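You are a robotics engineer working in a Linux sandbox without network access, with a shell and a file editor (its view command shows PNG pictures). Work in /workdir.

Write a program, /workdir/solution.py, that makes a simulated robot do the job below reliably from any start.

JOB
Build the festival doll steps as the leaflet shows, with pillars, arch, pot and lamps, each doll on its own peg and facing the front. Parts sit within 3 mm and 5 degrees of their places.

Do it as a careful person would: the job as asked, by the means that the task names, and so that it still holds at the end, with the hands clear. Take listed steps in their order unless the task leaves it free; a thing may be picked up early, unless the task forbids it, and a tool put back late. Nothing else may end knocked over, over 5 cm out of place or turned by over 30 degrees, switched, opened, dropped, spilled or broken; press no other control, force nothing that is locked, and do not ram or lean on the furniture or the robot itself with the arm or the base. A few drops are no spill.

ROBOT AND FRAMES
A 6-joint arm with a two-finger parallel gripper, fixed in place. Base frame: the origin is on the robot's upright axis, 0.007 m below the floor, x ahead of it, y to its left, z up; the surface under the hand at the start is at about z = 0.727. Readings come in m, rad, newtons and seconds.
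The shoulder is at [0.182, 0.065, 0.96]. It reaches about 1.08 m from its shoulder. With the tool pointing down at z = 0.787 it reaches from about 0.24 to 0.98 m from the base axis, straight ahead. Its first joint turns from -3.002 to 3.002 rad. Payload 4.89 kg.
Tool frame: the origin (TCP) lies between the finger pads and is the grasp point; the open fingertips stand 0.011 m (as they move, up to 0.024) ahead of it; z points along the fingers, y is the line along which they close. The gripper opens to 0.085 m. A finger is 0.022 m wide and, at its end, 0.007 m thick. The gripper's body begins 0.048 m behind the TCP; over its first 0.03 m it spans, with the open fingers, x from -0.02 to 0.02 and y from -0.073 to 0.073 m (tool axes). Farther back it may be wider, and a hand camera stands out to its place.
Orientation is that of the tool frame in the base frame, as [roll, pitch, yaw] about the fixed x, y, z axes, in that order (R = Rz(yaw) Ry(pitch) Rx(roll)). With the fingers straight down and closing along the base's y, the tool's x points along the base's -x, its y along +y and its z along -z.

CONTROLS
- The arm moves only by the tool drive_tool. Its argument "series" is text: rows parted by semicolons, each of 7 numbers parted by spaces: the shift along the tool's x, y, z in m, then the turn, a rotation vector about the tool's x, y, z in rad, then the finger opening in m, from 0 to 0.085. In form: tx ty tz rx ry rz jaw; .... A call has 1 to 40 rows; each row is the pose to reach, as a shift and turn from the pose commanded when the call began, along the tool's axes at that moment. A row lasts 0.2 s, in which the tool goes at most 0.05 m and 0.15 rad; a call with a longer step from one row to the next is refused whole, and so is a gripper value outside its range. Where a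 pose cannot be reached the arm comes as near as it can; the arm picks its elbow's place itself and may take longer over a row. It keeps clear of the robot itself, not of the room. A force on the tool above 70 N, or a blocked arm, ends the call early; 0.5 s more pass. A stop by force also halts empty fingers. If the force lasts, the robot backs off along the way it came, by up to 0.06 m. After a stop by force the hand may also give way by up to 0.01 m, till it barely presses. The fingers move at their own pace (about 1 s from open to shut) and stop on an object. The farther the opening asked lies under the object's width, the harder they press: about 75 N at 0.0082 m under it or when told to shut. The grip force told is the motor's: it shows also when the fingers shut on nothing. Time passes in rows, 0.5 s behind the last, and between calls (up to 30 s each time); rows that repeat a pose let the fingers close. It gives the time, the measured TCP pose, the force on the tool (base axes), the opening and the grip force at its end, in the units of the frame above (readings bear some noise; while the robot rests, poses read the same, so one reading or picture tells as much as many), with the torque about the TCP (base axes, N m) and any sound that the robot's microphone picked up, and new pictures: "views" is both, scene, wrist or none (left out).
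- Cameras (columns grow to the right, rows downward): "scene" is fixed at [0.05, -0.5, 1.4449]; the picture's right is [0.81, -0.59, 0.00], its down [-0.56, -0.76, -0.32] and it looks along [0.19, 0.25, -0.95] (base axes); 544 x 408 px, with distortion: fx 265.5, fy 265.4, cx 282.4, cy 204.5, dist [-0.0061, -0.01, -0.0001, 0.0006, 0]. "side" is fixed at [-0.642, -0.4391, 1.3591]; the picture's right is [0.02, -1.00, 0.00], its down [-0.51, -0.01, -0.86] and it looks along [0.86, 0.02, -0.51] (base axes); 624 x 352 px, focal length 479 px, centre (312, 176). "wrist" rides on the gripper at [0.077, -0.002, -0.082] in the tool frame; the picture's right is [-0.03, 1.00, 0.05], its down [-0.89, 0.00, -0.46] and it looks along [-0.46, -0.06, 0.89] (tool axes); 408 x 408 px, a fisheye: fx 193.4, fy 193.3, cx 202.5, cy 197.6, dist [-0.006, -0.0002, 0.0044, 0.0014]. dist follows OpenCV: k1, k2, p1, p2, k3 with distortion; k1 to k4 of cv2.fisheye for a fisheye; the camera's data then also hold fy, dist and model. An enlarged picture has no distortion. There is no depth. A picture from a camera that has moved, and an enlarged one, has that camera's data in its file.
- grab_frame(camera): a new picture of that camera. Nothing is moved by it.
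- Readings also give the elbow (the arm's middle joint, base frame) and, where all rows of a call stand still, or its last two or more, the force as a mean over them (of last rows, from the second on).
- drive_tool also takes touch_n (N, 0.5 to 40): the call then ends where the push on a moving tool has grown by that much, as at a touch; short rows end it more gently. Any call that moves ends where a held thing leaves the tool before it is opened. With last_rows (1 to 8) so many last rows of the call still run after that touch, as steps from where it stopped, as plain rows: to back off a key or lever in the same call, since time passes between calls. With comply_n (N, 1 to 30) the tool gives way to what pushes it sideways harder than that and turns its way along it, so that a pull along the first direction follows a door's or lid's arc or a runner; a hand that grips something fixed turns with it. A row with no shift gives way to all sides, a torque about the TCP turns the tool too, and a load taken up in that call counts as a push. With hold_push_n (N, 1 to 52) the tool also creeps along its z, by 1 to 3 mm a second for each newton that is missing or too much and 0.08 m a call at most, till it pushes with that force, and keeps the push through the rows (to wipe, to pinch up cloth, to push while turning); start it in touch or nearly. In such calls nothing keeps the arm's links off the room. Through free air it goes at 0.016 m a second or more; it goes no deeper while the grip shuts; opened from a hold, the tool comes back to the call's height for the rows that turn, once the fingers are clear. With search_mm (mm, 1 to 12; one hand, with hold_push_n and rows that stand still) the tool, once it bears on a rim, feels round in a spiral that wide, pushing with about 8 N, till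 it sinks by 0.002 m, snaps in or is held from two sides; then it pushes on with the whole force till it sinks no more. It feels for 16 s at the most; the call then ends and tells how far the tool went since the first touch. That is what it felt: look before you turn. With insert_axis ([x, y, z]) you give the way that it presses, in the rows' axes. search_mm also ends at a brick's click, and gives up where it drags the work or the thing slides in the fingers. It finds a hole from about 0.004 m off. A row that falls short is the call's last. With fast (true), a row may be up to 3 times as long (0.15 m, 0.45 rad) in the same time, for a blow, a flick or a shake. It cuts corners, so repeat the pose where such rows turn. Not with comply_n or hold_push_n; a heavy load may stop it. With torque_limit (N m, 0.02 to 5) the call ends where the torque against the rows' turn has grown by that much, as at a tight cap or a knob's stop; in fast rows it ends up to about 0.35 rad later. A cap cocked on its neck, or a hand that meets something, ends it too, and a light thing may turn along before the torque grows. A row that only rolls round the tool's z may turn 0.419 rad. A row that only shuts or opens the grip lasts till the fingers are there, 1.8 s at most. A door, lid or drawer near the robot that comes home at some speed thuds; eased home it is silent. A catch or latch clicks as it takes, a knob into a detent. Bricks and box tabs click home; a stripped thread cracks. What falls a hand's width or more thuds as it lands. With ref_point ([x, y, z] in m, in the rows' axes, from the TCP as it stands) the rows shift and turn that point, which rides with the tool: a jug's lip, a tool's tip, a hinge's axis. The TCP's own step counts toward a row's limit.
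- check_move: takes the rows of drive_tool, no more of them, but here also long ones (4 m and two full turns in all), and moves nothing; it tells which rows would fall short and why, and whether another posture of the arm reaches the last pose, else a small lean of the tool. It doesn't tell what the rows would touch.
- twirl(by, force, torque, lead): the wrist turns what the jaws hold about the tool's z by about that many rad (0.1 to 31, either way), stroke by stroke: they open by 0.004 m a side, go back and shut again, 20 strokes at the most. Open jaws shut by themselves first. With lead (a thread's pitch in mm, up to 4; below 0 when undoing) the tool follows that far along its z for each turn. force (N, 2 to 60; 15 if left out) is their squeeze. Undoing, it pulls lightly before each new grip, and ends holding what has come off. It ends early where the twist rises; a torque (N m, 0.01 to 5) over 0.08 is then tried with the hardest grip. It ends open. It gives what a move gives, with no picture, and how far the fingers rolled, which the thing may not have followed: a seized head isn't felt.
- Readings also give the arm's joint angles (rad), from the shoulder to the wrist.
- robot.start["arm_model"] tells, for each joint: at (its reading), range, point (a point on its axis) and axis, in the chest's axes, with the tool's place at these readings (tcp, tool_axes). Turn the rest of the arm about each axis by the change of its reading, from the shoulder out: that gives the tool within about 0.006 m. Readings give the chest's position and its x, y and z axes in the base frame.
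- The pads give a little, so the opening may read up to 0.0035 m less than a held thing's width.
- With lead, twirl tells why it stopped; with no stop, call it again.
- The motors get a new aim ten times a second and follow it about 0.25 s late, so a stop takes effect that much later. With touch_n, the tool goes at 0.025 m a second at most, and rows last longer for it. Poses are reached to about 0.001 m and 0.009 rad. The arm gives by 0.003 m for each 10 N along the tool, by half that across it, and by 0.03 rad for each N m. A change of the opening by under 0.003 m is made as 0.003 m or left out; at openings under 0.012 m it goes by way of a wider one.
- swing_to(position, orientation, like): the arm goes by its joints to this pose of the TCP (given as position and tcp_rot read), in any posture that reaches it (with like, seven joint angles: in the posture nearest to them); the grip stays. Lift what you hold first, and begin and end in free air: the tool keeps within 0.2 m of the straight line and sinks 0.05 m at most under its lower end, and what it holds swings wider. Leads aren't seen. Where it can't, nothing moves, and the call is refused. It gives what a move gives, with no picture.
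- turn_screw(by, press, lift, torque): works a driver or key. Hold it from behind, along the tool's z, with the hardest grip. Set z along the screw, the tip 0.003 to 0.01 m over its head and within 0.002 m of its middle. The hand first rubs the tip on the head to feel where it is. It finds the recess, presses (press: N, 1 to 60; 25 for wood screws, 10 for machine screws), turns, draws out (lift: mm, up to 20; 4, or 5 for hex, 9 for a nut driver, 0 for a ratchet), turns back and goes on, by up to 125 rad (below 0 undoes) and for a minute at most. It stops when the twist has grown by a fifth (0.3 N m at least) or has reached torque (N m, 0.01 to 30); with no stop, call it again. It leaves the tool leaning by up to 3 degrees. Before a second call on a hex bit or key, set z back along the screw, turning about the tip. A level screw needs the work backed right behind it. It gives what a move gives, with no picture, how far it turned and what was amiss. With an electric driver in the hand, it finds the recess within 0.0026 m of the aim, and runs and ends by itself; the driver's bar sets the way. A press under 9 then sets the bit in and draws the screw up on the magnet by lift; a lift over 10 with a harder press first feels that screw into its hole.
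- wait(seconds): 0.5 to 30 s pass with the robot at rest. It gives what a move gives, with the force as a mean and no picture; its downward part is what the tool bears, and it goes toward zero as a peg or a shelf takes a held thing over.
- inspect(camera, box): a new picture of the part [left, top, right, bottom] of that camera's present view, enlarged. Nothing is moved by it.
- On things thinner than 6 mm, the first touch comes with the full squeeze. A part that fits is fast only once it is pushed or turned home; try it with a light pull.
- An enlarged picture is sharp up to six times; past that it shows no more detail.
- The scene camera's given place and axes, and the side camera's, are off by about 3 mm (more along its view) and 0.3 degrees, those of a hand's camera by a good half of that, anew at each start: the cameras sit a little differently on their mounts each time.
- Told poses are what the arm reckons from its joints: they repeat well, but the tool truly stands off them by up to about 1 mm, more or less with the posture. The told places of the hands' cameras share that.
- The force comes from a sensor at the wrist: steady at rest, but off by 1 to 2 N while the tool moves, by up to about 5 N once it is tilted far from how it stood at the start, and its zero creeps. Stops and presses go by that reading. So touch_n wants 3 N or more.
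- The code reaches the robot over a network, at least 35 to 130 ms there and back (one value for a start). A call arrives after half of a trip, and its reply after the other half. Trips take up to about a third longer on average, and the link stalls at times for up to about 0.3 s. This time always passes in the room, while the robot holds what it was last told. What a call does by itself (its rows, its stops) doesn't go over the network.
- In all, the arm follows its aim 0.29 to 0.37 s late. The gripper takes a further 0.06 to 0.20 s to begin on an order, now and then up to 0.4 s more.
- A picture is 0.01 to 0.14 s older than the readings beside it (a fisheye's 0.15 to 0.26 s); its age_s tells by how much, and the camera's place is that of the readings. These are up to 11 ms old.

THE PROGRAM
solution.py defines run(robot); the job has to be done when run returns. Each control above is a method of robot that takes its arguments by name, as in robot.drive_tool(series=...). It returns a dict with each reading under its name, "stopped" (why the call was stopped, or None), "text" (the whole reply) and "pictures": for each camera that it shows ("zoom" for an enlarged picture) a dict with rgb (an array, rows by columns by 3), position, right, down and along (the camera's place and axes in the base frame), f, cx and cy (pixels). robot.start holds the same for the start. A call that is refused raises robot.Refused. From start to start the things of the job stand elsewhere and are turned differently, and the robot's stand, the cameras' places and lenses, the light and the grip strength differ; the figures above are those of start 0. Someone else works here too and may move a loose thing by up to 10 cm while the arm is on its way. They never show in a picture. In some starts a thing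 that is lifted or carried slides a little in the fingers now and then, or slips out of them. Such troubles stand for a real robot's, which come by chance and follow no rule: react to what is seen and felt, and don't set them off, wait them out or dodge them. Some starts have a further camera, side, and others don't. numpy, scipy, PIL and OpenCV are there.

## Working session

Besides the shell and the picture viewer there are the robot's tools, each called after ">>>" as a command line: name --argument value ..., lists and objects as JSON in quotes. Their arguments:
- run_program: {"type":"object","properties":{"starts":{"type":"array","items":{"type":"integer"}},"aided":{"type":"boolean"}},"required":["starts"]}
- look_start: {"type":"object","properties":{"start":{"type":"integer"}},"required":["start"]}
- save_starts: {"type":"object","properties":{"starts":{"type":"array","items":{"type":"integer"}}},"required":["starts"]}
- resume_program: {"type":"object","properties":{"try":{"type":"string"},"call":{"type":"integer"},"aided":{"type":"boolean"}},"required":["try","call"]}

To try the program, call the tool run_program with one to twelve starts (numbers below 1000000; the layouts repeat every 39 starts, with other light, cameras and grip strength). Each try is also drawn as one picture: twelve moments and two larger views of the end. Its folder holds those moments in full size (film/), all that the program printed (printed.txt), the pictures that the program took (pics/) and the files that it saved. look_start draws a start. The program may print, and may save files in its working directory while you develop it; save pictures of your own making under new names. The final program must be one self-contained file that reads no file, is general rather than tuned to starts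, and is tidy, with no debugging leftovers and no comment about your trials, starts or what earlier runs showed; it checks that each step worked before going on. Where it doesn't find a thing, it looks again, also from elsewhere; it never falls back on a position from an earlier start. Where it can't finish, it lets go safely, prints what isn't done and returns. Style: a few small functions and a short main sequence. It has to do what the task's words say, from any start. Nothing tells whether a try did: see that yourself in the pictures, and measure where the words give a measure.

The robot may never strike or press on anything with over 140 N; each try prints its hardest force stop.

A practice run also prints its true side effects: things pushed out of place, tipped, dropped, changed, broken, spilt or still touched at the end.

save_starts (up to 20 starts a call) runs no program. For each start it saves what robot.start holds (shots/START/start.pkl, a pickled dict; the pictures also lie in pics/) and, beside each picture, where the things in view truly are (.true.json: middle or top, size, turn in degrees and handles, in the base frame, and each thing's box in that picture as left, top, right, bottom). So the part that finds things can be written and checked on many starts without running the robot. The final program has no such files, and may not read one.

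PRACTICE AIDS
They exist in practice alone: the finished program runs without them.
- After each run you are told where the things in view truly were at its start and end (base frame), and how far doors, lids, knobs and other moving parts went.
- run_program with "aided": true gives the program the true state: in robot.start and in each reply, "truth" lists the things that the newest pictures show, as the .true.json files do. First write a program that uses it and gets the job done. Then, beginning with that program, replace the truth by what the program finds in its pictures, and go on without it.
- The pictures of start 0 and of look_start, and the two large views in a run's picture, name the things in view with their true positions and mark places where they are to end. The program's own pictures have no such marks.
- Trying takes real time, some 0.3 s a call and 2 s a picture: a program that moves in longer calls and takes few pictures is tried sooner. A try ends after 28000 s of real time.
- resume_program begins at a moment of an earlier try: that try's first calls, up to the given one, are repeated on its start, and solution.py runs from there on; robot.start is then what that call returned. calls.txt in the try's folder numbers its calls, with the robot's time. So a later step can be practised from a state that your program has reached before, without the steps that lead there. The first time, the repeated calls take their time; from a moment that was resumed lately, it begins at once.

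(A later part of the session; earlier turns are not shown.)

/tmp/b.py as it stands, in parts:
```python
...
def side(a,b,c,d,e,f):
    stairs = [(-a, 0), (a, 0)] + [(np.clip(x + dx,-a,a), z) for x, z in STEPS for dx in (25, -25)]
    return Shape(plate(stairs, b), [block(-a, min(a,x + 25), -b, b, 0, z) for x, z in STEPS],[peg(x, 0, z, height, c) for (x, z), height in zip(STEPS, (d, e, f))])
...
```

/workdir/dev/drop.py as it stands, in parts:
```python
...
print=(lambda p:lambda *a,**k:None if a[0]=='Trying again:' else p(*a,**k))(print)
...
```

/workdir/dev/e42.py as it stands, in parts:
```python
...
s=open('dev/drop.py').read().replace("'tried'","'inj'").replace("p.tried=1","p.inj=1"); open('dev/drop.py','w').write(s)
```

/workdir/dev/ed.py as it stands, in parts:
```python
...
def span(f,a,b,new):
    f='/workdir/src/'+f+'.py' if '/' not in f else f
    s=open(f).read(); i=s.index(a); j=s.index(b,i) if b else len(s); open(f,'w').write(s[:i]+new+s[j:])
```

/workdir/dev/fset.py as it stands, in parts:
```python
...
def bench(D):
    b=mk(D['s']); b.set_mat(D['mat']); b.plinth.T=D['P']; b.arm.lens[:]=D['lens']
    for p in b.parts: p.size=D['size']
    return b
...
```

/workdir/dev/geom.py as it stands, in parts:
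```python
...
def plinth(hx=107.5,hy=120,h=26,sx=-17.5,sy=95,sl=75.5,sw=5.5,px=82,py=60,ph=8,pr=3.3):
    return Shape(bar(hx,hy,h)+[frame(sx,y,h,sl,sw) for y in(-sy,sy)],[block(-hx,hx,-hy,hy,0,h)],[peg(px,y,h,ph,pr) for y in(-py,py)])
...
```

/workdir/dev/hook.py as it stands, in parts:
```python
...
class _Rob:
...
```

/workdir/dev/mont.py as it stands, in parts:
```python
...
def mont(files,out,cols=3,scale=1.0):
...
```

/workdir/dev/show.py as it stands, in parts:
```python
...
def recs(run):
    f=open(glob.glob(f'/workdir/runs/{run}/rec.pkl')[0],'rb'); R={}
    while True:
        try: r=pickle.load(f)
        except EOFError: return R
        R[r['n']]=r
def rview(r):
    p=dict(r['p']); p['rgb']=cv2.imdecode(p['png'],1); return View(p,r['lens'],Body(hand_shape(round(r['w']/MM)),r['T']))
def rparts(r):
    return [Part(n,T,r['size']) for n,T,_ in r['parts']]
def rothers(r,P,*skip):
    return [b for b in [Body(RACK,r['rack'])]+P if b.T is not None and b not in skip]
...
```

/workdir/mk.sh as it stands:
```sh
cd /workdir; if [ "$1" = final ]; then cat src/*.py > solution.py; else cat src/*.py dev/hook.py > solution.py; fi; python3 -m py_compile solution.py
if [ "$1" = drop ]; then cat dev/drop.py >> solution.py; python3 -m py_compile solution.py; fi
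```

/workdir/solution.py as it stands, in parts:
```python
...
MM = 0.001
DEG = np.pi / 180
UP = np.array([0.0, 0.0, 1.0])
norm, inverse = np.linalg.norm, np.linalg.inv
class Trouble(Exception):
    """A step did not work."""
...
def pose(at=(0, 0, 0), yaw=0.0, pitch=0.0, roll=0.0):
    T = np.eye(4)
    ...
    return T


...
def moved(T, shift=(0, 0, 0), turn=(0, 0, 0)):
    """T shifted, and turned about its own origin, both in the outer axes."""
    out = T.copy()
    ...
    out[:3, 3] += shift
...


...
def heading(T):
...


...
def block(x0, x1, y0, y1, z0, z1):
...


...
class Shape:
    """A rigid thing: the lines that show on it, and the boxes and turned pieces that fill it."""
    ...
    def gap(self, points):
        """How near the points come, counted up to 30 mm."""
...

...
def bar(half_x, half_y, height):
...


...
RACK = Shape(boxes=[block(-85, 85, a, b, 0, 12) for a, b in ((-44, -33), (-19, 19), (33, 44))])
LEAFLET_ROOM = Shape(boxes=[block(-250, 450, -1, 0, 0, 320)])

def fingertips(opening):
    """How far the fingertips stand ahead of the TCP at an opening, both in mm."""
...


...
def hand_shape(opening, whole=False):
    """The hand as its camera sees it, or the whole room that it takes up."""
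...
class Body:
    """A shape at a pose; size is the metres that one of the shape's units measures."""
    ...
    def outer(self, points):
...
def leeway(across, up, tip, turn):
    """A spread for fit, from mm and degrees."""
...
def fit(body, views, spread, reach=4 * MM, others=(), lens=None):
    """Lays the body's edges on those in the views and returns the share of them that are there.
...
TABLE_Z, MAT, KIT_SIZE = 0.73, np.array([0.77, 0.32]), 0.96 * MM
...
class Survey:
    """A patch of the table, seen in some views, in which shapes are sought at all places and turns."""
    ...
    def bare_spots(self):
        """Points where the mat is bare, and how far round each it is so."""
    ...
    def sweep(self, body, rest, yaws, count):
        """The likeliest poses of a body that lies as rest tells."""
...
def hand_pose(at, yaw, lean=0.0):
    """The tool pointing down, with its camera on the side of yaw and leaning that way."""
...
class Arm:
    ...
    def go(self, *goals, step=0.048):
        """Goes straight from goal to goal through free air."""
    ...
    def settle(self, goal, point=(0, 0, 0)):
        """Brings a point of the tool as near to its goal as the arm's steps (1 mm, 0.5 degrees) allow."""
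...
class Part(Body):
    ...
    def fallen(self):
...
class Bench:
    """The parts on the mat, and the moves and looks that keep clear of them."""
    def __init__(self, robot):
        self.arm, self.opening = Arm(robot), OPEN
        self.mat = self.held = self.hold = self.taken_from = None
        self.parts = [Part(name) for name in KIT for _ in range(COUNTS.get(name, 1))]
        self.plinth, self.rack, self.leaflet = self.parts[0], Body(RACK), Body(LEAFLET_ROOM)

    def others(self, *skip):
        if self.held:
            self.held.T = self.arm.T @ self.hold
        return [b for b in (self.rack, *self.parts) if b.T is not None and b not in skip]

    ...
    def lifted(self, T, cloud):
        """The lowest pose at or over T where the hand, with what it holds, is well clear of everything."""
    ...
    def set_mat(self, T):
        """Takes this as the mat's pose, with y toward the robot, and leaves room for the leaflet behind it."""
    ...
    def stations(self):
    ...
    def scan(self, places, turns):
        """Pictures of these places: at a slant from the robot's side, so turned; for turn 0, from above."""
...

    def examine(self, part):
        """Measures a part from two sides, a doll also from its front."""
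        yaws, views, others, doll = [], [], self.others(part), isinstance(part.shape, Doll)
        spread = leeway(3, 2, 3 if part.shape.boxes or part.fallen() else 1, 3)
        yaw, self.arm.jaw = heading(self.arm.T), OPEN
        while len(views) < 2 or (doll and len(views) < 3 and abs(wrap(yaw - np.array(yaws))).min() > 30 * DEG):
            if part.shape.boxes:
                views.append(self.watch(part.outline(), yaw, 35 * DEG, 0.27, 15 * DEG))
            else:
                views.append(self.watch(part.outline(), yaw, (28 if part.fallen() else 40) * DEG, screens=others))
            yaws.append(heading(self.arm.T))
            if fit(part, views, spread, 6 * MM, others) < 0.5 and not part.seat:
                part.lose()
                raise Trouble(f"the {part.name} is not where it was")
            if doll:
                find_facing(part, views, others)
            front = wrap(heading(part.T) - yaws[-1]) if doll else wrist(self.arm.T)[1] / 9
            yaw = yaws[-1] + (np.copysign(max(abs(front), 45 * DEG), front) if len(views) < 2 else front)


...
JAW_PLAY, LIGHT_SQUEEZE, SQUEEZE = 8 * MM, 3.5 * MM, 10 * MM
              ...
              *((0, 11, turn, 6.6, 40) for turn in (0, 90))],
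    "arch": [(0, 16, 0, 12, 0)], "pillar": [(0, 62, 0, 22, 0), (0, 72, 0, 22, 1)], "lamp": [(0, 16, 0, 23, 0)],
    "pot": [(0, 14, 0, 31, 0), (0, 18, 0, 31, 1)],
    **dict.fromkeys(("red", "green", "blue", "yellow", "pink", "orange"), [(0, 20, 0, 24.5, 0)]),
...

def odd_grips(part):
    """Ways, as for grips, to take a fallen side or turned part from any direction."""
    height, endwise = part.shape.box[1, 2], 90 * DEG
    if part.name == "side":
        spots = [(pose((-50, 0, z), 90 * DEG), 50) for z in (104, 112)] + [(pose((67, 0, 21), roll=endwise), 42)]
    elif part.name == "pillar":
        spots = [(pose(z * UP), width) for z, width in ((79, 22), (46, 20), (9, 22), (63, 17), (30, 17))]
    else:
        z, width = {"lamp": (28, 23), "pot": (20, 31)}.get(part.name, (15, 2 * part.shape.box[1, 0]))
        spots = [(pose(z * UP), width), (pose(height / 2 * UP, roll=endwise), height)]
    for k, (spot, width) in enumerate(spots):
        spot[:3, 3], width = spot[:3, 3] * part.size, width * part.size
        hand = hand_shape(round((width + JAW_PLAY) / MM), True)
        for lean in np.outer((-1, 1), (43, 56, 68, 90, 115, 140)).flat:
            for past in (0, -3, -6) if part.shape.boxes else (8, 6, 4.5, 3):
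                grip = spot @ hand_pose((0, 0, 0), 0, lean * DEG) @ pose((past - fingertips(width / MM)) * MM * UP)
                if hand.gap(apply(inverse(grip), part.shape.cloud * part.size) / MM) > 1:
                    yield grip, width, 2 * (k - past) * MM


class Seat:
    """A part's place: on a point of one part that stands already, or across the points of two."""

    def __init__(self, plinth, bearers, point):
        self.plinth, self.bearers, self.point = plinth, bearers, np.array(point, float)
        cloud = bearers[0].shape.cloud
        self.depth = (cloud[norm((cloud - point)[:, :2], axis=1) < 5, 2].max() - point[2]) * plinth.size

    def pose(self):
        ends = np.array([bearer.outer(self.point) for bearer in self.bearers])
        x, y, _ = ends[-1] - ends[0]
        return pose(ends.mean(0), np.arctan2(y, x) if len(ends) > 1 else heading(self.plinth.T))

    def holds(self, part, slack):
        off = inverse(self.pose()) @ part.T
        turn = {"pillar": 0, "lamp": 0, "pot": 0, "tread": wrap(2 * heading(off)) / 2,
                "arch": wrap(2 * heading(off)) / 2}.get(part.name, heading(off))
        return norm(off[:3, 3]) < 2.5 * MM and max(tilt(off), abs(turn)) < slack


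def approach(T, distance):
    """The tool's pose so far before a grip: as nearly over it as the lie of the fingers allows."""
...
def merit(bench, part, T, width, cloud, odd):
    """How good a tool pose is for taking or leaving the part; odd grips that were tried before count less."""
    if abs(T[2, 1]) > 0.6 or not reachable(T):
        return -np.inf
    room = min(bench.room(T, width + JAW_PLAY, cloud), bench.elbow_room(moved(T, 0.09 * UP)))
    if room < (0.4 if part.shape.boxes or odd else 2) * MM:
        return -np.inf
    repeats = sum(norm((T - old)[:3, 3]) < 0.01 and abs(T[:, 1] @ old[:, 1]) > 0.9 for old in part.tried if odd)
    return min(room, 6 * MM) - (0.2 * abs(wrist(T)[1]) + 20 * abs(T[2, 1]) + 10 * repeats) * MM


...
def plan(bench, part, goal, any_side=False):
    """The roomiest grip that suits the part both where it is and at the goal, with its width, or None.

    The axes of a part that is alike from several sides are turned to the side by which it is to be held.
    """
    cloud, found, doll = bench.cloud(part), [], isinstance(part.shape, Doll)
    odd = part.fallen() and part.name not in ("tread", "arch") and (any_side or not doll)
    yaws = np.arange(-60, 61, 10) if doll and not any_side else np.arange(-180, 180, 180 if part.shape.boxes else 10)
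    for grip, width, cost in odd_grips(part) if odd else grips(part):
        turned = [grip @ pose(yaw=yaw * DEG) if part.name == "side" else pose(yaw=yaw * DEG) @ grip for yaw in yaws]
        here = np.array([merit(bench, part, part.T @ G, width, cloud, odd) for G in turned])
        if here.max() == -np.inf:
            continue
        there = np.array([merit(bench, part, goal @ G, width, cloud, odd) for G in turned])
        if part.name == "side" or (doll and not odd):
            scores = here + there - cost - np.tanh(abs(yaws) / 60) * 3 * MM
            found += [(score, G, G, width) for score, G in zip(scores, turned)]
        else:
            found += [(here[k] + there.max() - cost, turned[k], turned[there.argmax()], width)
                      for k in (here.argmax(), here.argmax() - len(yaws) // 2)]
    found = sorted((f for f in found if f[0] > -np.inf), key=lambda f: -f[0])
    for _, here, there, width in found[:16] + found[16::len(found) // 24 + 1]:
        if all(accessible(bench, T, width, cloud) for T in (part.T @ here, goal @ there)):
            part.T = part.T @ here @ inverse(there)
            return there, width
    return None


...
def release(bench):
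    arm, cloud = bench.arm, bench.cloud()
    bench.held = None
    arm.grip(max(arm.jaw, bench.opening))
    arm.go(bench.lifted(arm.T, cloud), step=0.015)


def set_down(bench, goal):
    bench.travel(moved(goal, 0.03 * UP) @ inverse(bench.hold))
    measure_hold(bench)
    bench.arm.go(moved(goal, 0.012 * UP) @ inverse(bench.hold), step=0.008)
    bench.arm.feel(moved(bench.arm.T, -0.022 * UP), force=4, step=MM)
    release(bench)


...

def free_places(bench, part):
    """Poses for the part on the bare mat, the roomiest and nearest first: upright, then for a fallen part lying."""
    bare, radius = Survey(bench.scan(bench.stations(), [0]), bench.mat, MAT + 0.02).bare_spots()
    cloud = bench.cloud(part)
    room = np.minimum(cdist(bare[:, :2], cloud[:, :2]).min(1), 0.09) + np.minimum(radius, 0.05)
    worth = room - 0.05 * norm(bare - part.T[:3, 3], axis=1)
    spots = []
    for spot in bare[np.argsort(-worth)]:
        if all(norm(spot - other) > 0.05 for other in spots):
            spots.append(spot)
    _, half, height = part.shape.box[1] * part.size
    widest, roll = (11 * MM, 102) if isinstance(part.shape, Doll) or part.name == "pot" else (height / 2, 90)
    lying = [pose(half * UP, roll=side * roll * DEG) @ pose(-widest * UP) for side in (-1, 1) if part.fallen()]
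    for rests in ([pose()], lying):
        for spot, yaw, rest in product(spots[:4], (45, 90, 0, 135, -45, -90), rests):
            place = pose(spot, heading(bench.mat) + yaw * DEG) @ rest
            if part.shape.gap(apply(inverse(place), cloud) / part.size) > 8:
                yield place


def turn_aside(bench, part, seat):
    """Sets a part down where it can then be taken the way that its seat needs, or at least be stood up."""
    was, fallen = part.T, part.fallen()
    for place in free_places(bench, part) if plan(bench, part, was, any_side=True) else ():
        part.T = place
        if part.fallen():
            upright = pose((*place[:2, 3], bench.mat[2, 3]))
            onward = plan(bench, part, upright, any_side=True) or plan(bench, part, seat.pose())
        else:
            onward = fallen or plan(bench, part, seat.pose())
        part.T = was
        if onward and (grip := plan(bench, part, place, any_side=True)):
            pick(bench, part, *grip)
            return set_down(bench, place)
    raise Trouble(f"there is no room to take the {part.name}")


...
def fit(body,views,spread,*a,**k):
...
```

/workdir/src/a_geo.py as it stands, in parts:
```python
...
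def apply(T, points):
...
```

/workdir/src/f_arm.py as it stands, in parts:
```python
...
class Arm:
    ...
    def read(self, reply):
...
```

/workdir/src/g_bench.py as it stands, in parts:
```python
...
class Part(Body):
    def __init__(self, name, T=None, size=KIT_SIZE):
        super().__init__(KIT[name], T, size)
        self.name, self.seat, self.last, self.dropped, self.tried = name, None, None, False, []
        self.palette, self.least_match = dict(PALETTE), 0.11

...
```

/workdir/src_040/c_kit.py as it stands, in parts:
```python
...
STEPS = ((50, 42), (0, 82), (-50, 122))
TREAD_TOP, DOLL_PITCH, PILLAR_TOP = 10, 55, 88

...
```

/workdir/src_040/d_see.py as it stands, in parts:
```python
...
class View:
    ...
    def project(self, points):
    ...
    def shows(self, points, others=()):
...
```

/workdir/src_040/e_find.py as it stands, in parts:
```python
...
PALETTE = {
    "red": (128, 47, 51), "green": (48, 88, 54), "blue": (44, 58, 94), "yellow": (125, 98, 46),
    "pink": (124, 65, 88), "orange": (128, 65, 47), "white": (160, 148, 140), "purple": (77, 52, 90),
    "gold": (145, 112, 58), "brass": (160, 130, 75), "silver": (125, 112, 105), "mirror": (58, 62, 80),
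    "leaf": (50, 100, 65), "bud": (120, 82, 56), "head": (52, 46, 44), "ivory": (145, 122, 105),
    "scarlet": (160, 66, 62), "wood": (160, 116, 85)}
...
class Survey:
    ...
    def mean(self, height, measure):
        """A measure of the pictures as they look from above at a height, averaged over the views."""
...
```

View /workdir/v/a.png

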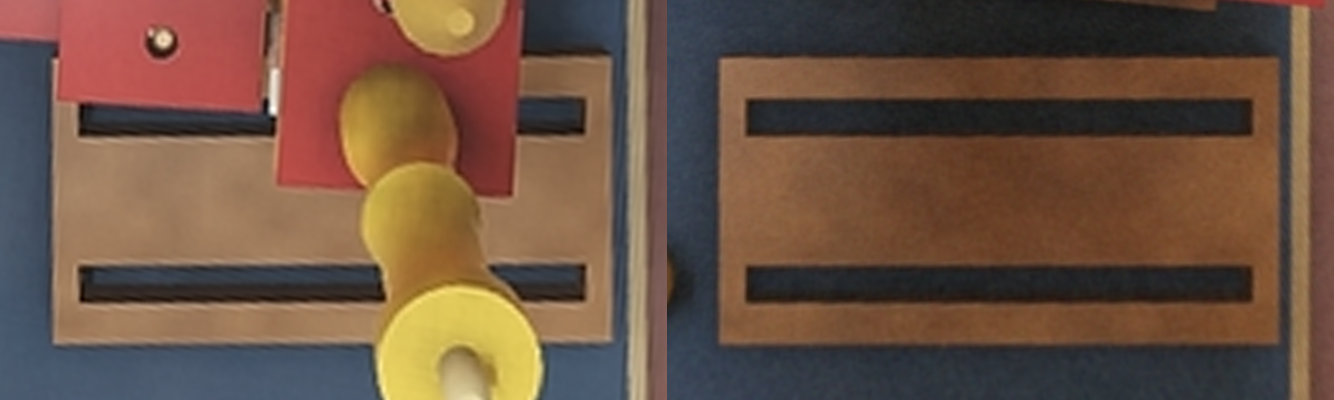

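```bash
cd /workdir && cp -r src src_050 && grep -l "robot.start\|def run" dev/*.py | tr '\n' ' '; sed -n '/^class Survey/,/^def hunt/p' src/e_find.py | head -75; grep -n "^MAT" src/*.py; cat > dev/t62.py <<'E'
from dev.show import *
ims=[]
for run in sys.argv[1:]:
    R=recs(run); best=[]
    for n,r in R.items():
        if r['rack'] is None or n<60: continue
        v=rview(r); P=apply(r['mat'],np.array([(x,y,0.008) for x in(0.18,0.26,0.34) for y in(-.08,0,.08,.16)]))
        best.append((v.shows(P,rothers(r,rparts(r))[1:]).mean(),n))
    n=max(best)[1]; r=R[n]; v=rview(r)
    g=np.stack(np.meshgrid(np.arange(100,450,.8),np.arange(-190,210,.8),[8.]),-1)[:,:,0]
    uv=v.project(apply(r['mat'],g*r['size'])).astype(np.float32)
    im=cv2.remap(cv2.imdecode(r['p']['png'],1),uv[...,0],uv[...,1],cv2.INTER_CUBIC)
    print(run,max(best)); ims.append(im[...,::-1].copy())
mont(ims,'/workdir/v/a.png',4)
E
./py dev/t62.py 050_start241 050_start237 049_start268 049_start223
```

```text
dev/base.py dev/e74.py dev/hook.py dev/p1.py dev/p2.py dev/p3.py dev/p4.py class Survey:
    """A patch of the table, seen in some views, in which shapes are sought at all places and turns."""

    def __init__(self, views, T, extent, cell=1.5 * MM):
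        self.views, self.T, self.cell, self.fields = views, T, cell, {}
        x, y = np.meshgrid(*(np.arange(-e / 2, e / 2, cell) for e in extent))
        self.grid = apply(T, np.stack([x, y, 0 * x], -1)).astype(np.float32)
        self.padded = [fft.next_fast_len(n + 64) for n in x.shape]

    def mean(self, height, measure):
        """A measure of the pictures as they look from above at a height, averaged over the views."""
        points, total, count = self.grid + np.float32(height * UP), 0, 0
        for view in self.views:
            seen = view.shows(points[::4, ::4]).repeat(4, 0).repeat(4, 1)[:len(points), :points.shape[1]]
            total, count = total + seen * measure(sample(view.rgb, view.project(points))), count + seen
        return total / np.maximum(count, 1)

    def bare_spots(self):
        """Points where the mat is bare, and how far round each it is so."""
        bare = ndimage.median_filter(self.mean(0, mat_likeness), 3) > 0.3
        radius = ndimage.distance_transform_edt(bare)[::10, ::10] * self.cell
        return self.grid[::10, ::10][radius > 0.022], radius[radius > 0.022]

    def field(self, level):
        """The spectrum of the edge directions at a height in mm."""
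        def directions(rgb):
            g = squared_slopes(rgb) / (4 * (rgb.mean(-1) + 50)) ** 2
            return g / (abs(g) + 0.12 ** 2)

        if level not in self.fields:
            self.fields[level] = fft.fft2(self.mean(level * MM, directions).astype(np.complex64), self.padded)
        return self.fields[level]

    def sweep(self, body, rest, yaws, count):
        """The likeliest poses of a body that lies as rest tells."""
        lying = Body(body.shape, rest, body.size)
        points, tangents = body.shape.edges(lying.inner(100 * UP))
        points, tangents = lying.outer(points), tangents @ rest[:3, :3].T
        level = abs(tangents[:, 2]) < 0.6
        spot, way = points[level, :2] @ [1, 1j] / self.cell, unit(tangents[level, :2]) @ [1j, -1]
        heights = np.round(points[level, 2] / (4 * MM)) * 4
        rows, columns = self.grid.shape[:2]
        best, turn = np.zeros((2, rows, columns), np.float32)
        for yaw in yaws:
            at, spectrum = np.round(spot * np.exp(1j * yaw)), 0
            for height in np.unique(heights):
                stencil, k = np.zeros(self.padded, np.complex64), heights == height
                np.add.at(stencil, (at[k].imag.astype(int), at[k].real.astype(int)), way[k] ** 2 * np.exp(2j * yaw))
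                spectrum = spectrum + self.field(height) * fft.fft2(stencil).conj()
            score = fft.ifft2(spectrum).real[:rows, :columns] / len(spot)
            turn[score > best], best = yaw, np.maximum(best, score)
        skin, _, names = body.shape.skin
        height, wanted = lying.outer(skin[names == body.shape.colour])[:, 2].mean(), body.palette[body.shape.colour]
        colour = ndimage.uniform_filter(self.mean(height, lambda rgb: likeness(rgb, wanted)), 15)
        peaks = np.argwhere((best == ndimage.maximum_filter(best, int(0.02 / self.cell))) & (best > 0.05))
        peaks = sorted(map(tuple, peaks), key=lambda k: -best[k] * (colour[k] + 0.1))[:count]
        return [pose(self.grid[k], heading(self.T) + turn[k]) @ rest for k in peaks]


class Clues:
    """What in one view may belong to a lost body: its colour, and the edges that no known thing accounts for."""

    def __init__(self, body, view, others):
        edges = cv2.Canny(np.uint8(110 * np.log1p(view.rgb / 30)), 20, 40, L2gradient=True)
        for known in others:
            for uv in Traces(known, view, [b for b in others if b is not known], MM).uv.round().astype(int):
                cv2.circle(edges, uv.tolist(), 2, 0, -1)
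        slant = np.angle(-squared_slopes(view.rgb))
        gaps = [cv2.distanceTransform(np.uint8((edges == 0) | (abs(wrap(slant - k * np.pi / 4)) > 0.7)), cv2.DIST_L2, 3)
                for k in range(8)]
        self.view, self.gaps = view, np.pad(gaps, ((0, 0), (1, 1), (1, 1)), constant_values=99)
        self.colour = np.pad(cv2.blur(likeness(view.rgb, body.palette[body.shape.colour]), (7, 7)), 1)
        skin, _, names = body.shape.skin
        spots, middle = skin[names == body.shape.colour], body.shape.box.mean(0)
        self.spots = (spots[::len(spots) // 11] - middle) * 0.8 * body.size
050_start241 (np.float64(0.5833333333333334), 119)
050_start237 (np.float64(1.0), 70)
049_start268 (np.float64(1.0), 187)
049_start223 (np.float64(1.0), 167)
```

View /workdir/v/a.png

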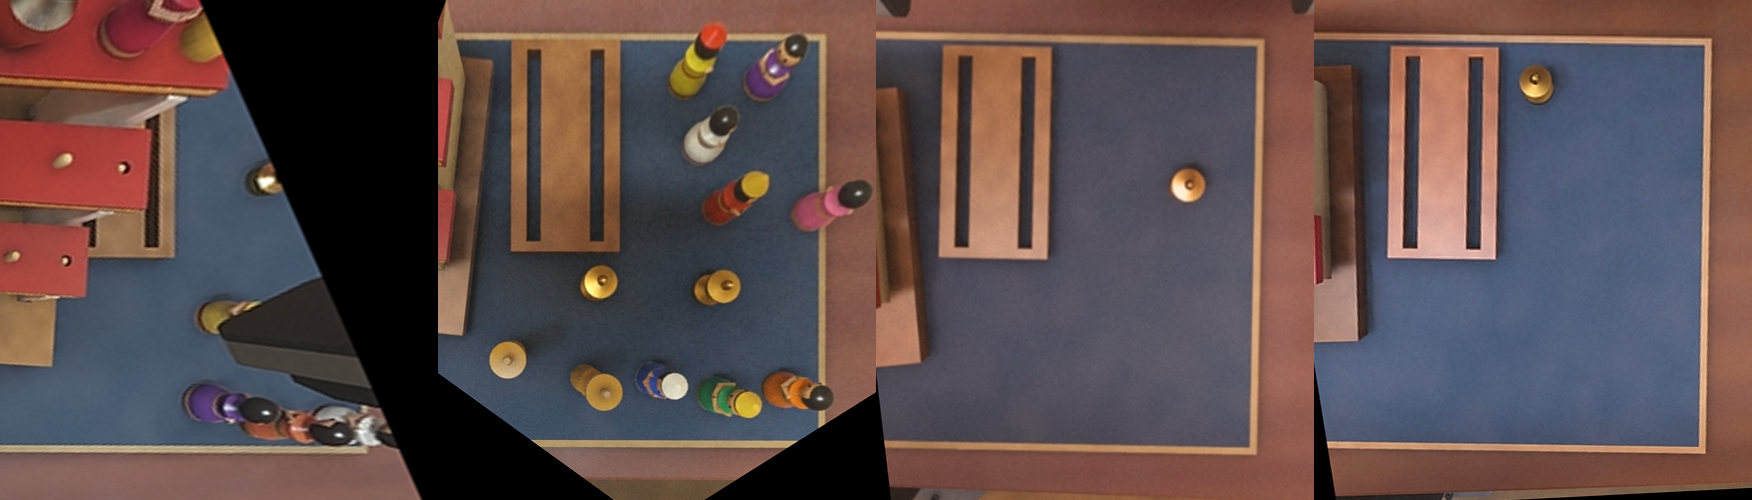

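```bash
cd /workdir && sed -i 's/(0.18,0.26,0.34)/(-0.18,-0.26,-0.34)/; s/np.arange(100,450,.8)/np.arange(-400,-150,.8)/' dev/t62.py && cat >> dev/t62.py <<'E'
for im in ims:
    w=im[...,0].astype(float)-im[...,2]; w=w if w.mean()<0 else -w
    def ed(pr,o): m=pr>(np.median(pr)+pr.max())/2; return (o+.8*(np.nonzero(np.diff(m))[0]+.5)).round(1)
    pr=w[260:400].mean(0); e=ed(pr,-400); k=int(pr[30:].argmax())+30; c=w[:,k-2:k+3].mean(1); print(e,(-190+.8*np.nonzero(np.diff(c>(c.min()+c.max())/2))[0]).round(1))
E
./py dev/t62.py 050_start241 050_start237 049_start268 049_start223; grep -n "MAT\b" src/[a-e]*.py | head -3; sed -n '/^class Body/,/^$/p' src/b_shapes.py | head; sed -n '/^def pose/,/^$/p;/^def heading/,/^$/p;/^def leeway/,/^$/p;/^def fit/,/"""$/p' src/*.py
```

```text
050_start241 (np.float64(0.8333333333333334), 98)
050_start237 (np.float64(0.75), 108)
049_start268 (np.float64(1.0), 190)
049_start223 (np.float64(1.0), 170)
[-342.8 -334.  -214.8 -204.4] [-161.2 -150.  -142.8  -45.2]
[-390.  -334.  -322.8 -203.6 -194. ] [-165.2  -50.8  126.8]
[-398.8 -398.  -379.6 -356.4 -327.6 -300.4 -280.4 -279.6] [-166.8  154. ]
[-395.6 -332.4 -324.4 -203.6 -194. ] [-162.8  -49.2  156.4  158.8  203.6]
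src/e_find.py:3:TABLE_Z, MAT, KIT_SIZE = 0.73, np.array([0.77, 0.32]), 0.96 * MM
src/e_find.py:184:        out = np.maximum(abs(p.real) - MAT[0] / 2, abs(p.imag) - MAT[1] / 2)
def pose(at=(0, 0, 0), yaw=0.0, pitch=0.0, roll=0.0):
    T = np.eye(4)
    T[:3, :3], T[:3, 3] = Rotation.from_euler("xyz", [roll, pitch, yaw]).as_matrix(), at
    return T

def heading(T):
    return np.arctan2(T[1, 0], T[0, 0])

def leeway(across, up, tip, turn):
    """A spread for fit, from mm and degrees."""
    return [across * MM, across * MM, up * MM, tip * DEG, tip * DEG, turn * DEG]

def fit(body, views, spread, reach=4 * MM, others=(), lens=None):
    """Lays the body's edges on those in the views and returns the share of them that are there.

    spread tells how far each figure may be off: x, y, z and three turns in the body's axes, then, when
    the camera is being calibrated, the body's size and the seven figures of the lens.
    """
```

View /workdir/v/a.png

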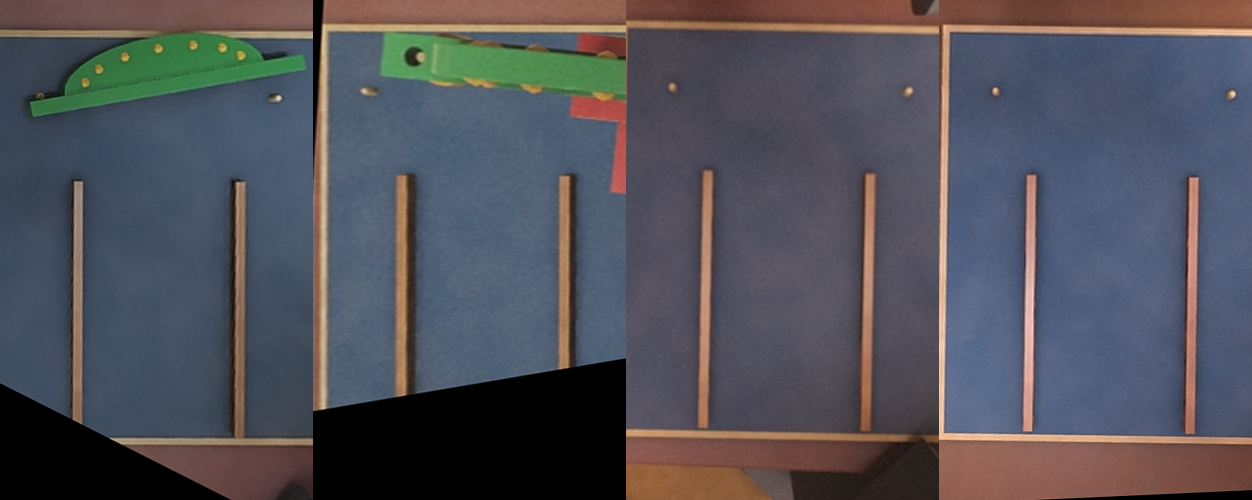

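```bash
cd /workdir && grep -n "^class Body" -A6 src/*.py | cut -d- -f3-; grep -n "^PALETTE" src/*.py | cut -c1-60; cat > dev/e77.py <<'E'
from dev.ed import *
sub('c_kit','LEAFLET_ROOM =','''BATTENS = Shape([np.add(line, (0, y, 0)) for y in (-65, 65) for line in bar(103, 4, 8)],
                [block(-103, 103, y - 4, y + 4, 0, 8) for y in (-65, 65)], colour="wood")
LEAFLET_ROOM =''')
sub('g_bench','''        self.plinth, self.rack, self.leaflet = self.parts[0], Body(RACK), Body(LEAFLET_ROOM)
''','''        self.plinth = self.parts[0]
        self.rack, self.battens, self.leaflet = Body(RACK), Body(BATTENS), Body(LEAFLET_ROOM)
''')
sub('g_bench','(self.rack, *self.parts)','(self.rack, self.battens, *self.parts)')
sub('g_bench','    def examine(self, part):','''    def find_battens(self):
        """Measures the battens that the treads lay on."""
        battens, views = Body(BATTENS, None, self.plinth.size), self.scan(self.stations(), (-45, 45))
        for guess in Survey(views, self.mat, MAT).sweep(battens, pose(), np.arange(180) * DEG, 4):
            battens.T = guess
            if fit(battens, views, leeway(3, 0, 0, 1), 4 * MM, self.others(self.battens)) > 0.55:
                self.battens = battens
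                return
        raise Trouble("the battens were not found")

    def examine(self, part):''')
span('h_build','def odd_grips(','class Seat','''def odd_grips(part):
    """Ways, as for grips, to take a fallen part from any direction."""
    height, endwise = part.shape.box[1, 2], 90 * DEG
    leans = np.outer((-1, 1), (43, 56, 68, 90, 115, 140)).ravel()
    depths = (0, -3, -6) if part.shape.boxes else (8, 6, 4.5, 3)
    if part.name == "side":
        spots = [(pose((-50, 0, z), 90 * DEG), 50) for z in (104, 112)] + [(pose((67, 0, 21), roll=endwise), 42)]
    elif part.name == "tread":
        spots, depths = [(pose((x, 0, 5)), 48) for x in (50, 75, 25, 0)], (4, 0, -4)
    elif part.name == "arch":
        spots = [(pose(22 * UP), 12), *((pose((96, -4 * k, 6), roll=k * endwise), 12) for k in (-1, 1))]
        leans = depths = [0]
    elif part.name == "pillar":
        spots = [(pose(z * UP), width) for z, width in ((79, 22), (46, 20), (9, 22), (63, 17), (30, 17))]
    else:
        z, width = {"lamp": (28, 23), "pot": (20, 31)}.get(part.name, (15, 2 * part.shape.box[1, 0]))
        spots = [(pose(z * UP), width), (pose(height / 2 * UP, roll=endwise), height)]
    for k, (spot, width) in enumerate(spots):
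        spot[:3, 3], width = spot[:3, 3] * part.size, width * part.size
        hand = hand_shape(round((width + JAW_PLAY) / MM), True)
        for lean, past in product(leans, depths):
            grip = spot @ hand_pose((0, 0, 0), 0, lean * DEG) @ pose((past - fingertips(width / MM)) * MM * UP)
            if hand.gap(apply(inverse(grip), part.shape.cloud * part.size) / MM) > 1:
                yield grip, width, 2 * (k - past) * MM


''')
sub('h_build','''    "arch": [(0, 16, 0, 12, 0)], "pillar": [(0, 62, 0, 22, 0), (0, 72, 0, 22, 1)], "lamp": [(0, 16, 0, 23, 0)],
    "pot":''','''    "arch": [(0, 16, 0, 12, 0), (0, 24, 0, 12, 3)], "pillar": [(0, 62, 0, 22, 0), (0, 72, 0, 22, 1)],
    "lamp": [(0, 16, 0, 23, 0)], "pot":''')
sub('h_build','abs(T[2, 1]) > 0.6 or','abs(T[2, 1]) > (0.8 if part.name == "arch" else 0.6) or')
sub('h_build','odd = part.fallen() and part.name not in ("tread", "arch") and (any_side or not doll)','odd = part.fallen() and (any_side or not (doll or part.name in ("tread", "arch")))')
sub('h_build','''    arm.go(bench.lifted(arm.T, cloud), step=0.015)
''','''    out = approach(arm.T, 0.04 * abs(arm.T[2, 1]))  # slanting fingers are first drawn out along their pads
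    arm.go(out, bench.lifted(out, cloud), step=0.015)
''')
sub('h_build','''    bench.arm.go(moved(goal, 0.012 * UP) @ inverse(bench.hold), step=0.008)
''','''    bench.arm.settle(moved(goal, 0.012 * UP) @ inverse(bench.hold), bench.hold[:3, 3])
''')
span('h_build','def free_places(','def turn_aside(','''def halfway_rests(part):
    """How a fallen part may rest while the hand takes a new grip: a tread on its end, anything else on its side."""
    length, half, height = part.shape.box[1] * part.size
    if part.name == "tread":
        return [pose(length * UP, pitch=side * 90 * DEG) for side in (-1, 1)]
    widest, roll = (11 * MM, 102) if isinstance(part.shape, Doll) or part.name == "pot" else (height / 2, 90)
    return [pose(half * UP, roll=side * roll * DEG) @ pose(-widest * UP) for side in (-1, 1)]


def propped_places(bench, arch):
    """Poses in which the arch leans on a batten, steeply enough for a finger to get under its crest."""
    bench.find_battens()
    for yaw, edge in product((0, np.pi), (61, -69)):
        foot = pose((0, (edge - 7.2) * arch.size, 0.8 * MM), roll=-45 * DEG)
        yield bench.battens.T @ pose(yaw=yaw) @ foot @ pose((0, -9 * arch.size, 0))


def free_places(bench, part):
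    """Poses for the part on the bare mat, the roomiest and nearest first: upright, then for a fallen part halfway."""
    def on_mat(rests):
        return [pose(spot, heading(bench.mat) + yaw * DEG) @ rest
                for spot, yaw, rest in product(spots[:4], (45, 90, 0, 135, -45, -90), rests)]

    def free(place):
        return part.shape.gap(apply(inverse(place), cloud) / part.size) > 8

    bare, radius = Survey(bench.scan(bench.stations(), [0]), bench.mat, MAT + 0.02).bare_spots()
    cloud = bench.cloud(part, bench.battens)
    room = np.minimum(cdist(bare[:, :2], cloud[:, :2]).min(1), 0.09) + np.minimum(radius, 0.05)
    worth = room - 0.05 * norm(bare - part.T[:3, 3], axis=1)
    spots = []
    for spot in bare[np.argsort(-worth)]:
        if all(norm(spot - other) > 0.05 for other in spots):
            spots.append(spot)
    yield from filter(free, on_mat([pose()]))
    if part.fallen():
        yield from filter(free, propped_places(bench, part) if part.name == "arch" else on_mat(halfway_rests(part)))


''')
E
python3 -m dev.e77; awk 'length>120' src/*.py
cat > dev/res.py <<'E'
# usage: res.py RUN view  -> solution.py that restores the state of that view and builds on
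import os
from dev.show import *
r=recs(sys.argv[1])[int(sys.argv[2])]; stop=sys.argv[3]
st={k:r[k] for k in('lens','mat','rack','size','parts')}
os.system('sh mk.sh')
open('solution.py','a').write(f'''
_st=_pk.loads({pickle.dumps(st)!r})
def _ts(s):
    s.arm.lens[:]=_st['lens']; s.set_mat(_st['mat']); s.rack.T=_st['rack']
    for p,(n,T,seat) in zip(s.parts,_st['parts']): p.T,p.size,p.was=T,_st['size'],seat
Bench.take_stock=_ts
_put=put
def put(b,name,bearers,point):
    seat=Seat(b.plinth,bearers,point)
    for p in b.parts:
        if p.name==name and p.was and not p.seat and norm((p.T-seat.pose())[:3,3])<0.006: p.seat=seat; return p
    p=_put(b,name,bearers,point)
    if name=={stop!r} and all(q.seat for q in b.parts if q.name==name): raise Trouble('end of this test')
    return p
''')
print('call',r['call'])
E
```

```text
src/d_see.py:3:class Body:
    """A shape at a pose; size is the metres that one of the shape's units measures."""

    def __init__(self, shape, T=None, size=MM):
        self.shape, self.T, self.size = shape, T, size

    def outer(self, points):
src/e_find.py:4:PALETTE = {
```

```bash
cd /workdir && cat > dev/e78.py <<'E'
from dev.ed import *
sub('d_see','self.shape, self.T, self.size = shape, T, size','self.shape, self.T, self.size, self.palette = shape, T, size, dict(PALETTE)')
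sub('g_bench','self.palette, self.least_match = dict(PALETTE), 0.11','self.least_match = 0.11')
E
python3 -m dev.e78; ./py dev/res.py 050_start241 107 arch
```

```text
call 455
```

>>> resume_program --try "050_start241" --call 455 --aided true

```text
start 241: the program crashed; ended at 742 s after 0 calls; force stops 0; side effects: golu arch was dropped, not set down; picture: runs/051_start241/film.png
truly, at the start (base frame, m): doll steps plinth middle [0.42, -0.211, 0.747], turned -124.0 degrees; white stepped side middle [0.544, -0.136, 0.804], turned 52.0 degrees; white stepped side middle [0.573, -0.099, 0.804], turned 52.0 degrees; red tread middle [0.152, -0.34, 0.75], turned 46.0 degrees; red tread middle [0.214, -0.377, 0.75], turned 46.0 degrees; red tread middle [0.267, -0.437, 0.75], turned 34.0 degrees; gold pillar middle [0.439, -0.037, 0.779], turned 6.0 degrees; gold pillar middle [0.437, 0.005, 0.779], turned 24.0 degrees; green arch middle [0.327, -0.482, 0.756], turned 52.0 degrees; white doll middle [0.5, 0.136, 0.757], turned 54.0 degrees; orange doll middle [0.47, 0.092, 0.76], turned 77.0 degrees; purple doll middle [0.456, 0.052, 0.757], turned 176.0 degrees; blue doll middle [0.633, 0.049, 0.762], turned 32.0 degrees; pink doll middle [0.673, -0.032, 0.761], turned 135.0 degrees; yellow doll middle [0.511, 0.019, 0.762], turned 36.0 degrees; red doll middle [0.647, -0.074, 0.766], turned 172.0 degrees
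truly, at the end (base frame, m): doll steps plinth middle [0.42, -0.211, 0.747], turned -124.0 degrees; white stepped side middle [0.384, -0.293, 0.81], turned -124.0 degrees; white stepped side middle [0.484, -0.148, 0.81], turned -124.0 degrees; red tread middle [0.395, -0.194, 0.787], turned -125.0 degrees; red tread middle [0.472, -0.247, 0.861], turned 55.0 degrees; red tread middle [0.434, -0.22, 0.824], turned 56.0 degrees; gold pillar middle [0.422, -0.319, 0.907], turned -22.0 degrees; gold pillar middle [0.522, -0.174, 0.907], turned 28.0 degrees; green arch middle [0.344, -0.497, 0.742], turned 42.0 degrees; white doll middle [0.5, 0.136, 0.757], turned 54.0 degrees; orange doll middle [0.47, 0.092, 0.76], turned 77.0 degrees; purple doll middle [0.456, 0.052, 0.757], turned 176.0 degrees; blue doll middle [0.633, 0.049, 0.762], turned 32.0 degrees; pink doll middle [0.673, -0.032, 0.761], turned 135.0 degrees; yellow doll middle [0.511, 0.019, 0.762], turned 36.0 degrees; red doll middle [0.501, -0.205, 0.894], turned -125.0 degrees
Traceback (most recent call last):
  File "solution.py", line 1610, in run
    _run(_Rob(robot)); print('real %.0f s, cpu %.0f s, %d views'%(_tm.time()-_t0,_tm.process_time(),_S['views']))
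    ~~~~^^^^^^^^^^^^^
  File "solution.py", line 1527, in run
    bench = Bench(robot)
  File "solution.py", line 1595, in _nbi
    def _nbi(s,r): _S['b']=s; _bi(s,r)
                              ~~~^^^^^
  File "solution.py", line 888, in __init__
    self.arm, self.opening = Arm(robot), OPEN
                             ~~~^^^^^^^
  File "solution.py", line 751, in __init__
    self.fisheye = View(robot.start["pictures"]["wrist"])
                        ~~~~~~~~~~~~~~~~~~~~~~~^^^^^^^^^
KeyError: 'wrist'
```

```bash
cd /workdir && python3 - <<'E'
s=open('dev/res.py').read()
s=s.replace("Bench.take_stock=_ts\n","Bench.take_stock=_ts\n_ri=_Rob.__init__\ndef _nri(s,r): _ri(s,r); s.start=r.drive_tool(series='0 0 0 0 0 0 0.085',views='wrist')\n_Rob.__init__=_nri\n")
open('dev/res.py','w').write(s)
E
./py dev/res.py 050_start241 107 arch
```

```text
call 455
```

>>> resume_program --try "050_start241" --call 455 --aided true

```text
start 241: the program ran to its end; ended at 976 s after 189 calls; force stops 0; side effects: golu arch was dropped, not set down; picture: runs/052_start241/film.png
truly, at the start (base frame, m): doll steps plinth middle [0.42, -0.211, 0.747], turned -124.0 degrees; white stepped side middle [0.544, -0.136, 0.804], turned 52.0 degrees; white stepped side middle [0.573, -0.099, 0.804], turned 52.0 degrees; red tread middle [0.152, -0.34, 0.75], turned 46.0 degrees; red tread middle [0.214, -0.377, 0.75], turned 46.0 degrees; red tread middle [0.267, -0.437, 0.75], turned 34.0 degrees; gold pillar middle [0.439, -0.037, 0.779], turned 6.0 degrees; gold pillar middle [0.437, 0.005, 0.779], turned 24.0 degrees; green arch middle [0.327, -0.482, 0.756], turned 52.0 degrees; white doll middle [0.5, 0.136, 0.757], turned 54.0 degrees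; orange doll middle [0.47, 0.092, 0.76], turned 77.0 degrees; purple doll middle [0.456, 0.052, 0.757], turned 176.0 degrees; blue doll middle [0.633, 0.049, 0.762], turned 32.0 degrees; pink doll middle [0.673, -0.032, 0.761], turned 135.0 degrees; yellow doll middle [0.511, 0.019, 0.762], turned 36.0 degrees; red doll middle [0.647, -0.074, 0.766], turned 172.0 degrees
truly, at the end (base frame, m): doll steps plinth middle [0.42, -0.211, 0.747], turned -124.0 degrees; white stepped side middle [0.384, -0.293, 0.81], turned -124.0 degrees; white stepped side middle [0.484, -0.148, 0.81], turned -124.0 degrees; red tread middle [0.395, -0.194, 0.787], turned -125.0 degrees; red tread middle [0.472, -0.247, 0.861], turned 55.0 degrees; red tread middle [0.434, -0.22, 0.824], turned 56.0 degrees; gold pillar middle [0.422, -0.319, 0.907], turned -22.0 degrees; gold pillar middle [0.522, -0.174, 0.907], turned 28.0 degrees; green arch middle [0.344, -0.497, 0.742], turned 42.0 degrees; white doll middle [0.5, 0.136, 0.757], turned 54.0 degrees; orange doll middle [0.47, 0.092, 0.76], turned 77.0 degrees; purple doll middle [0.456, 0.052, 0.757], turned 176.0 degrees; blue doll middle [0.633, 0.049, 0.762], turned 32.0 degrees; pink doll middle [0.673, -0.032, 0.761], turned 135.0 degrees; yellow doll middle [0.511, 0.019, 0.762], turned 36.0 degrees; red doll middle [0.501, -0.205, 0.894], turned -125.0 degrees
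Trying again: the battens were not found
Trying again: the battens were not found
Not finished: the battens were not found. Not in place: arch, lamp, lamp, blue, yellow, pink, orange, white, purple
real 198 s, cpu 12 s, 57 views
```

```bash
cd /workdir && grep -v "SEATED" runs/052_start241/log.txt | cut -c1-130 | head -12; cat > dev/t63.py <<'E'
from dev.show import *
R=recs('052_start241'); V=[rview(R[n]) for n in range(8,16)]; r=R[15]; P=rparts(r)
b=Body(BATTENS,None,r['size']); print(r['mat'][2,3])
for g in Survey(V,r['mat'],MAT).sweep(b,pose(),np.arange(180)*DEG,40):
    b.T=g; q=fit(b,V,leeway(3,0,0,1),4*MM,rothers(r,P)); print('%.2f'%q,end=' ')
    if q>0.5: print((inverse(r['mat'])@b.T)[:3,3].round(3))
E
./py dev/t63.py
```

```text
3/745   fit examine arch [2] q0.86 [-0.7 -0.9 0.3][-0.2 0.3 0.0]
6/748   fit examine arch [2, 3] q0.81 [0.2 2.3 -1.1][0.6 0.6 1.1]
44/794   fit find_battens ? [13, 14, 15] q0.09 [3.9 -2.5 0.0][0.0 0.0 1.0]
44/794   fit find_battens ? [13, 14, 15] q0.08 [-0.0 -2.7 0.0][0.0 0.0 0.0]
44/794   fit find_battens ? [13, 14, 15] q0.21 [0.7 2.9 0.0][0.0 0.0 -0.9]
44/794   fit find_battens ? [13, 14, 15] q0.33 [-1.5 -0.2 0.0][0.0 0.0 -0.8]
44/794 TROUBLE the battens were not found find_battens<propped_places<free_places<turn_aside<bring
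57/815   fit follow_plinth plinth [16, 17, 18] q0.84 [-0.2 -0.2 0.0][0.0 0.0 -0.0]
60/818   fit examine pillar [19] q0.92 [0.5 0.3 0.2][0.0 0.0 -0.0]
63/822   fit examine pillar [19, 20] q0.91 [-0.2 -0.3 -0.2][-0.0 -0.0 0.0]
66/825   fit examine pillar [21] q0.94 [0.2 0.0 -0.3][0.0 -0.0 -0.0]
69/828   fit examine pillar [21, 22] q0.93 [0.5 0.1 0.8][-0.0 0.1 -0.0]
0.7340018843624555
0.09 0.08 0.21 0.33 0.51 [-0.373  0.053 -0.   ]
0.26 0.17 0.43 0.15 0.89 [-0.253  0.053 -0.   ]
0.24 0.30 0.15 0.30 0.27 0.13 0.00 0.10 0.00 0.46 0.37 0.11 0.10 0.27 0.69 [-0.132  0.053 -0.   ]
0.64 [-0.132 -0.017 -0.   ]
0.28 0.34 0.35 0.29 0.29 0.29 0.37 0.21 0.23 0.29 0.35 0.35 0.29 0.24 
```

```bash
cd /workdir && cat > dev/e79.py <<'E'
from dev.ed import *
sub('c_kit','for y in (-65, 65) for line','for y in (0, BATTEN_PITCH) for line')
sub('c_kit','for y in (-65, 65)], colour','for y in (0, BATTEN_PITCH)], colour')
sub('c_kit','TREAD_TOP, DOLL_PITCH, PILLAR_TOP = 10, 55, 88','TREAD_TOP, DOLL_PITCH, PILLAR_TOP, BATTEN_PITCH = 10, 55, 88, 130')
span('g_bench','    def find_battens(','    def examine(','''    def find_battens(self):
        """Measures the battens that the treads lay on."""
        self.battens, views = Body(BATTENS, None, self.plinth.size), self.scan(self.stations(), (-45, 45))
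        guesses = [Body(BATTENS, T, self.plinth.size)
                   for T in Survey(views, self.mat, MAT).sweep(self.battens, pose(), np.arange(180) * DEG, 12)]
        scores = [fit(guess, views, leeway(3, 0, 0, 1), 4 * MM, self.others()) for guess in guesses]
        if max(scores, default=0) < 0.6:
            raise Trouble("the battens were not found")
        self.battens = guesses[np.argmax(scores)]

''')
span('h_build','    for yaw, edge in product(','def free_places','''    for y, yaw in product((0, BATTEN_PITCH * arch.size), (0, np.pi)):
        foot = bench.battens.T @ pose((0, y, 0), yaw) @ pose((0, -11.2 * arch.size, 0.8 * MM), roll=-45 * DEG)
        yield foot @ pose((0, -9 * arch.size, 0))


''')
E
python3 -m dev.e79; ./py dev/t63.py | head -2; ./py dev/res.py 050_start241 107 arch
```

```text
0.7340018843624555
0.69 [-0.072  0.054 -0.   ]
call 455
```

>>> resume_program --try "050_start241" --call 455 --aided true

```text
start 241: the program ran to its end; ended at 1132 s after 316 calls; force stops 0; side effects: none; picture: runs/053_start241/film.png
truly, at the start (base frame, m): doll steps plinth middle [0.42, -0.211, 0.747], turned -124.0 degrees; white stepped side middle [0.544, -0.136, 0.804], turned 52.0 degrees; white stepped side middle [0.573, -0.099, 0.804], turned 52.0 degrees; red tread middle [0.152, -0.34, 0.75], turned 46.0 degrees; red tread middle [0.214, -0.377, 0.75], turned 46.0 degrees; red tread middle [0.267, -0.437, 0.75], turned 34.0 degrees; gold pillar middle [0.439, -0.037, 0.779], turned 6.0 degrees; gold pillar middle [0.437, 0.005, 0.779], turned 24.0 degrees; green arch middle [0.327, -0.482, 0.756], turned 52.0 degrees; white doll middle [0.5, 0.136, 0.757], turned 54.0 degrees; orange doll middle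 [0.47, 0.092, 0.76], turned 77.0 degrees; purple doll middle [0.456, 0.052, 0.757], turned 176.0 degrees; blue doll middle [0.633, 0.049, 0.762], turned 32.0 degrees; pink doll middle [0.673, -0.032, 0.761], turned 135.0 degrees; yellow doll middle [0.511, 0.019, 0.762], turned 36.0 degrees; red doll middle [0.647, -0.074, 0.766], turned 172.0 degrees
truly, at the end (base frame, m): doll steps plinth middle [0.42, -0.211, 0.747], turned -124.0 degrees; white stepped side middle [0.384, -0.293, 0.81], turned -124.0 degrees; white stepped side middle [0.484, -0.148, 0.81], turned -124.0 degrees; red tread middle [0.395, -0.194, 0.787], turned -124.0 degrees; red tread middle [0.473, -0.247, 0.861], turned 55.0 degrees; red tread middle [0.434, -0.22, 0.824], turned 56.0 degrees; gold pillar middle [0.422, -0.319, 0.907], turned -22.0 degrees; gold pillar middle [0.522, -0.174, 0.907], turned 28.0 degrees; green arch middle [0.297, -0.627, 0.74], turned -76.0 degrees; white doll middle [0.5, 0.136, 0.757], turned 54.0 degrees; orange doll middle [0.47, 0.092, 0.76], turned 77.0 degrees; purple doll middle [0.456, 0.052, 0.757], turned 176.0 degrees; blue doll middle [0.633, 0.049, 0.762], turned 32.0 degrees; pink doll middle [0.673, -0.032, 0.761], turned 135.0 degrees; yellow doll middle [0.511, 0.019, 0.762], turned 36.0 degrees; red doll middle [0.501, -0.205, 0.894], turned -125.0 degrees
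Trying again: the part slipped out of the fingers
Trying again: there is no room to take the arch
Trying again: there is no room to take the arch
Not finished: there is no room to take the arch. Not in place: arch, lamp, lamp, blue, yellow, pink, orange, white, purple
real 334 s, cpu 33 s, 84 views
```

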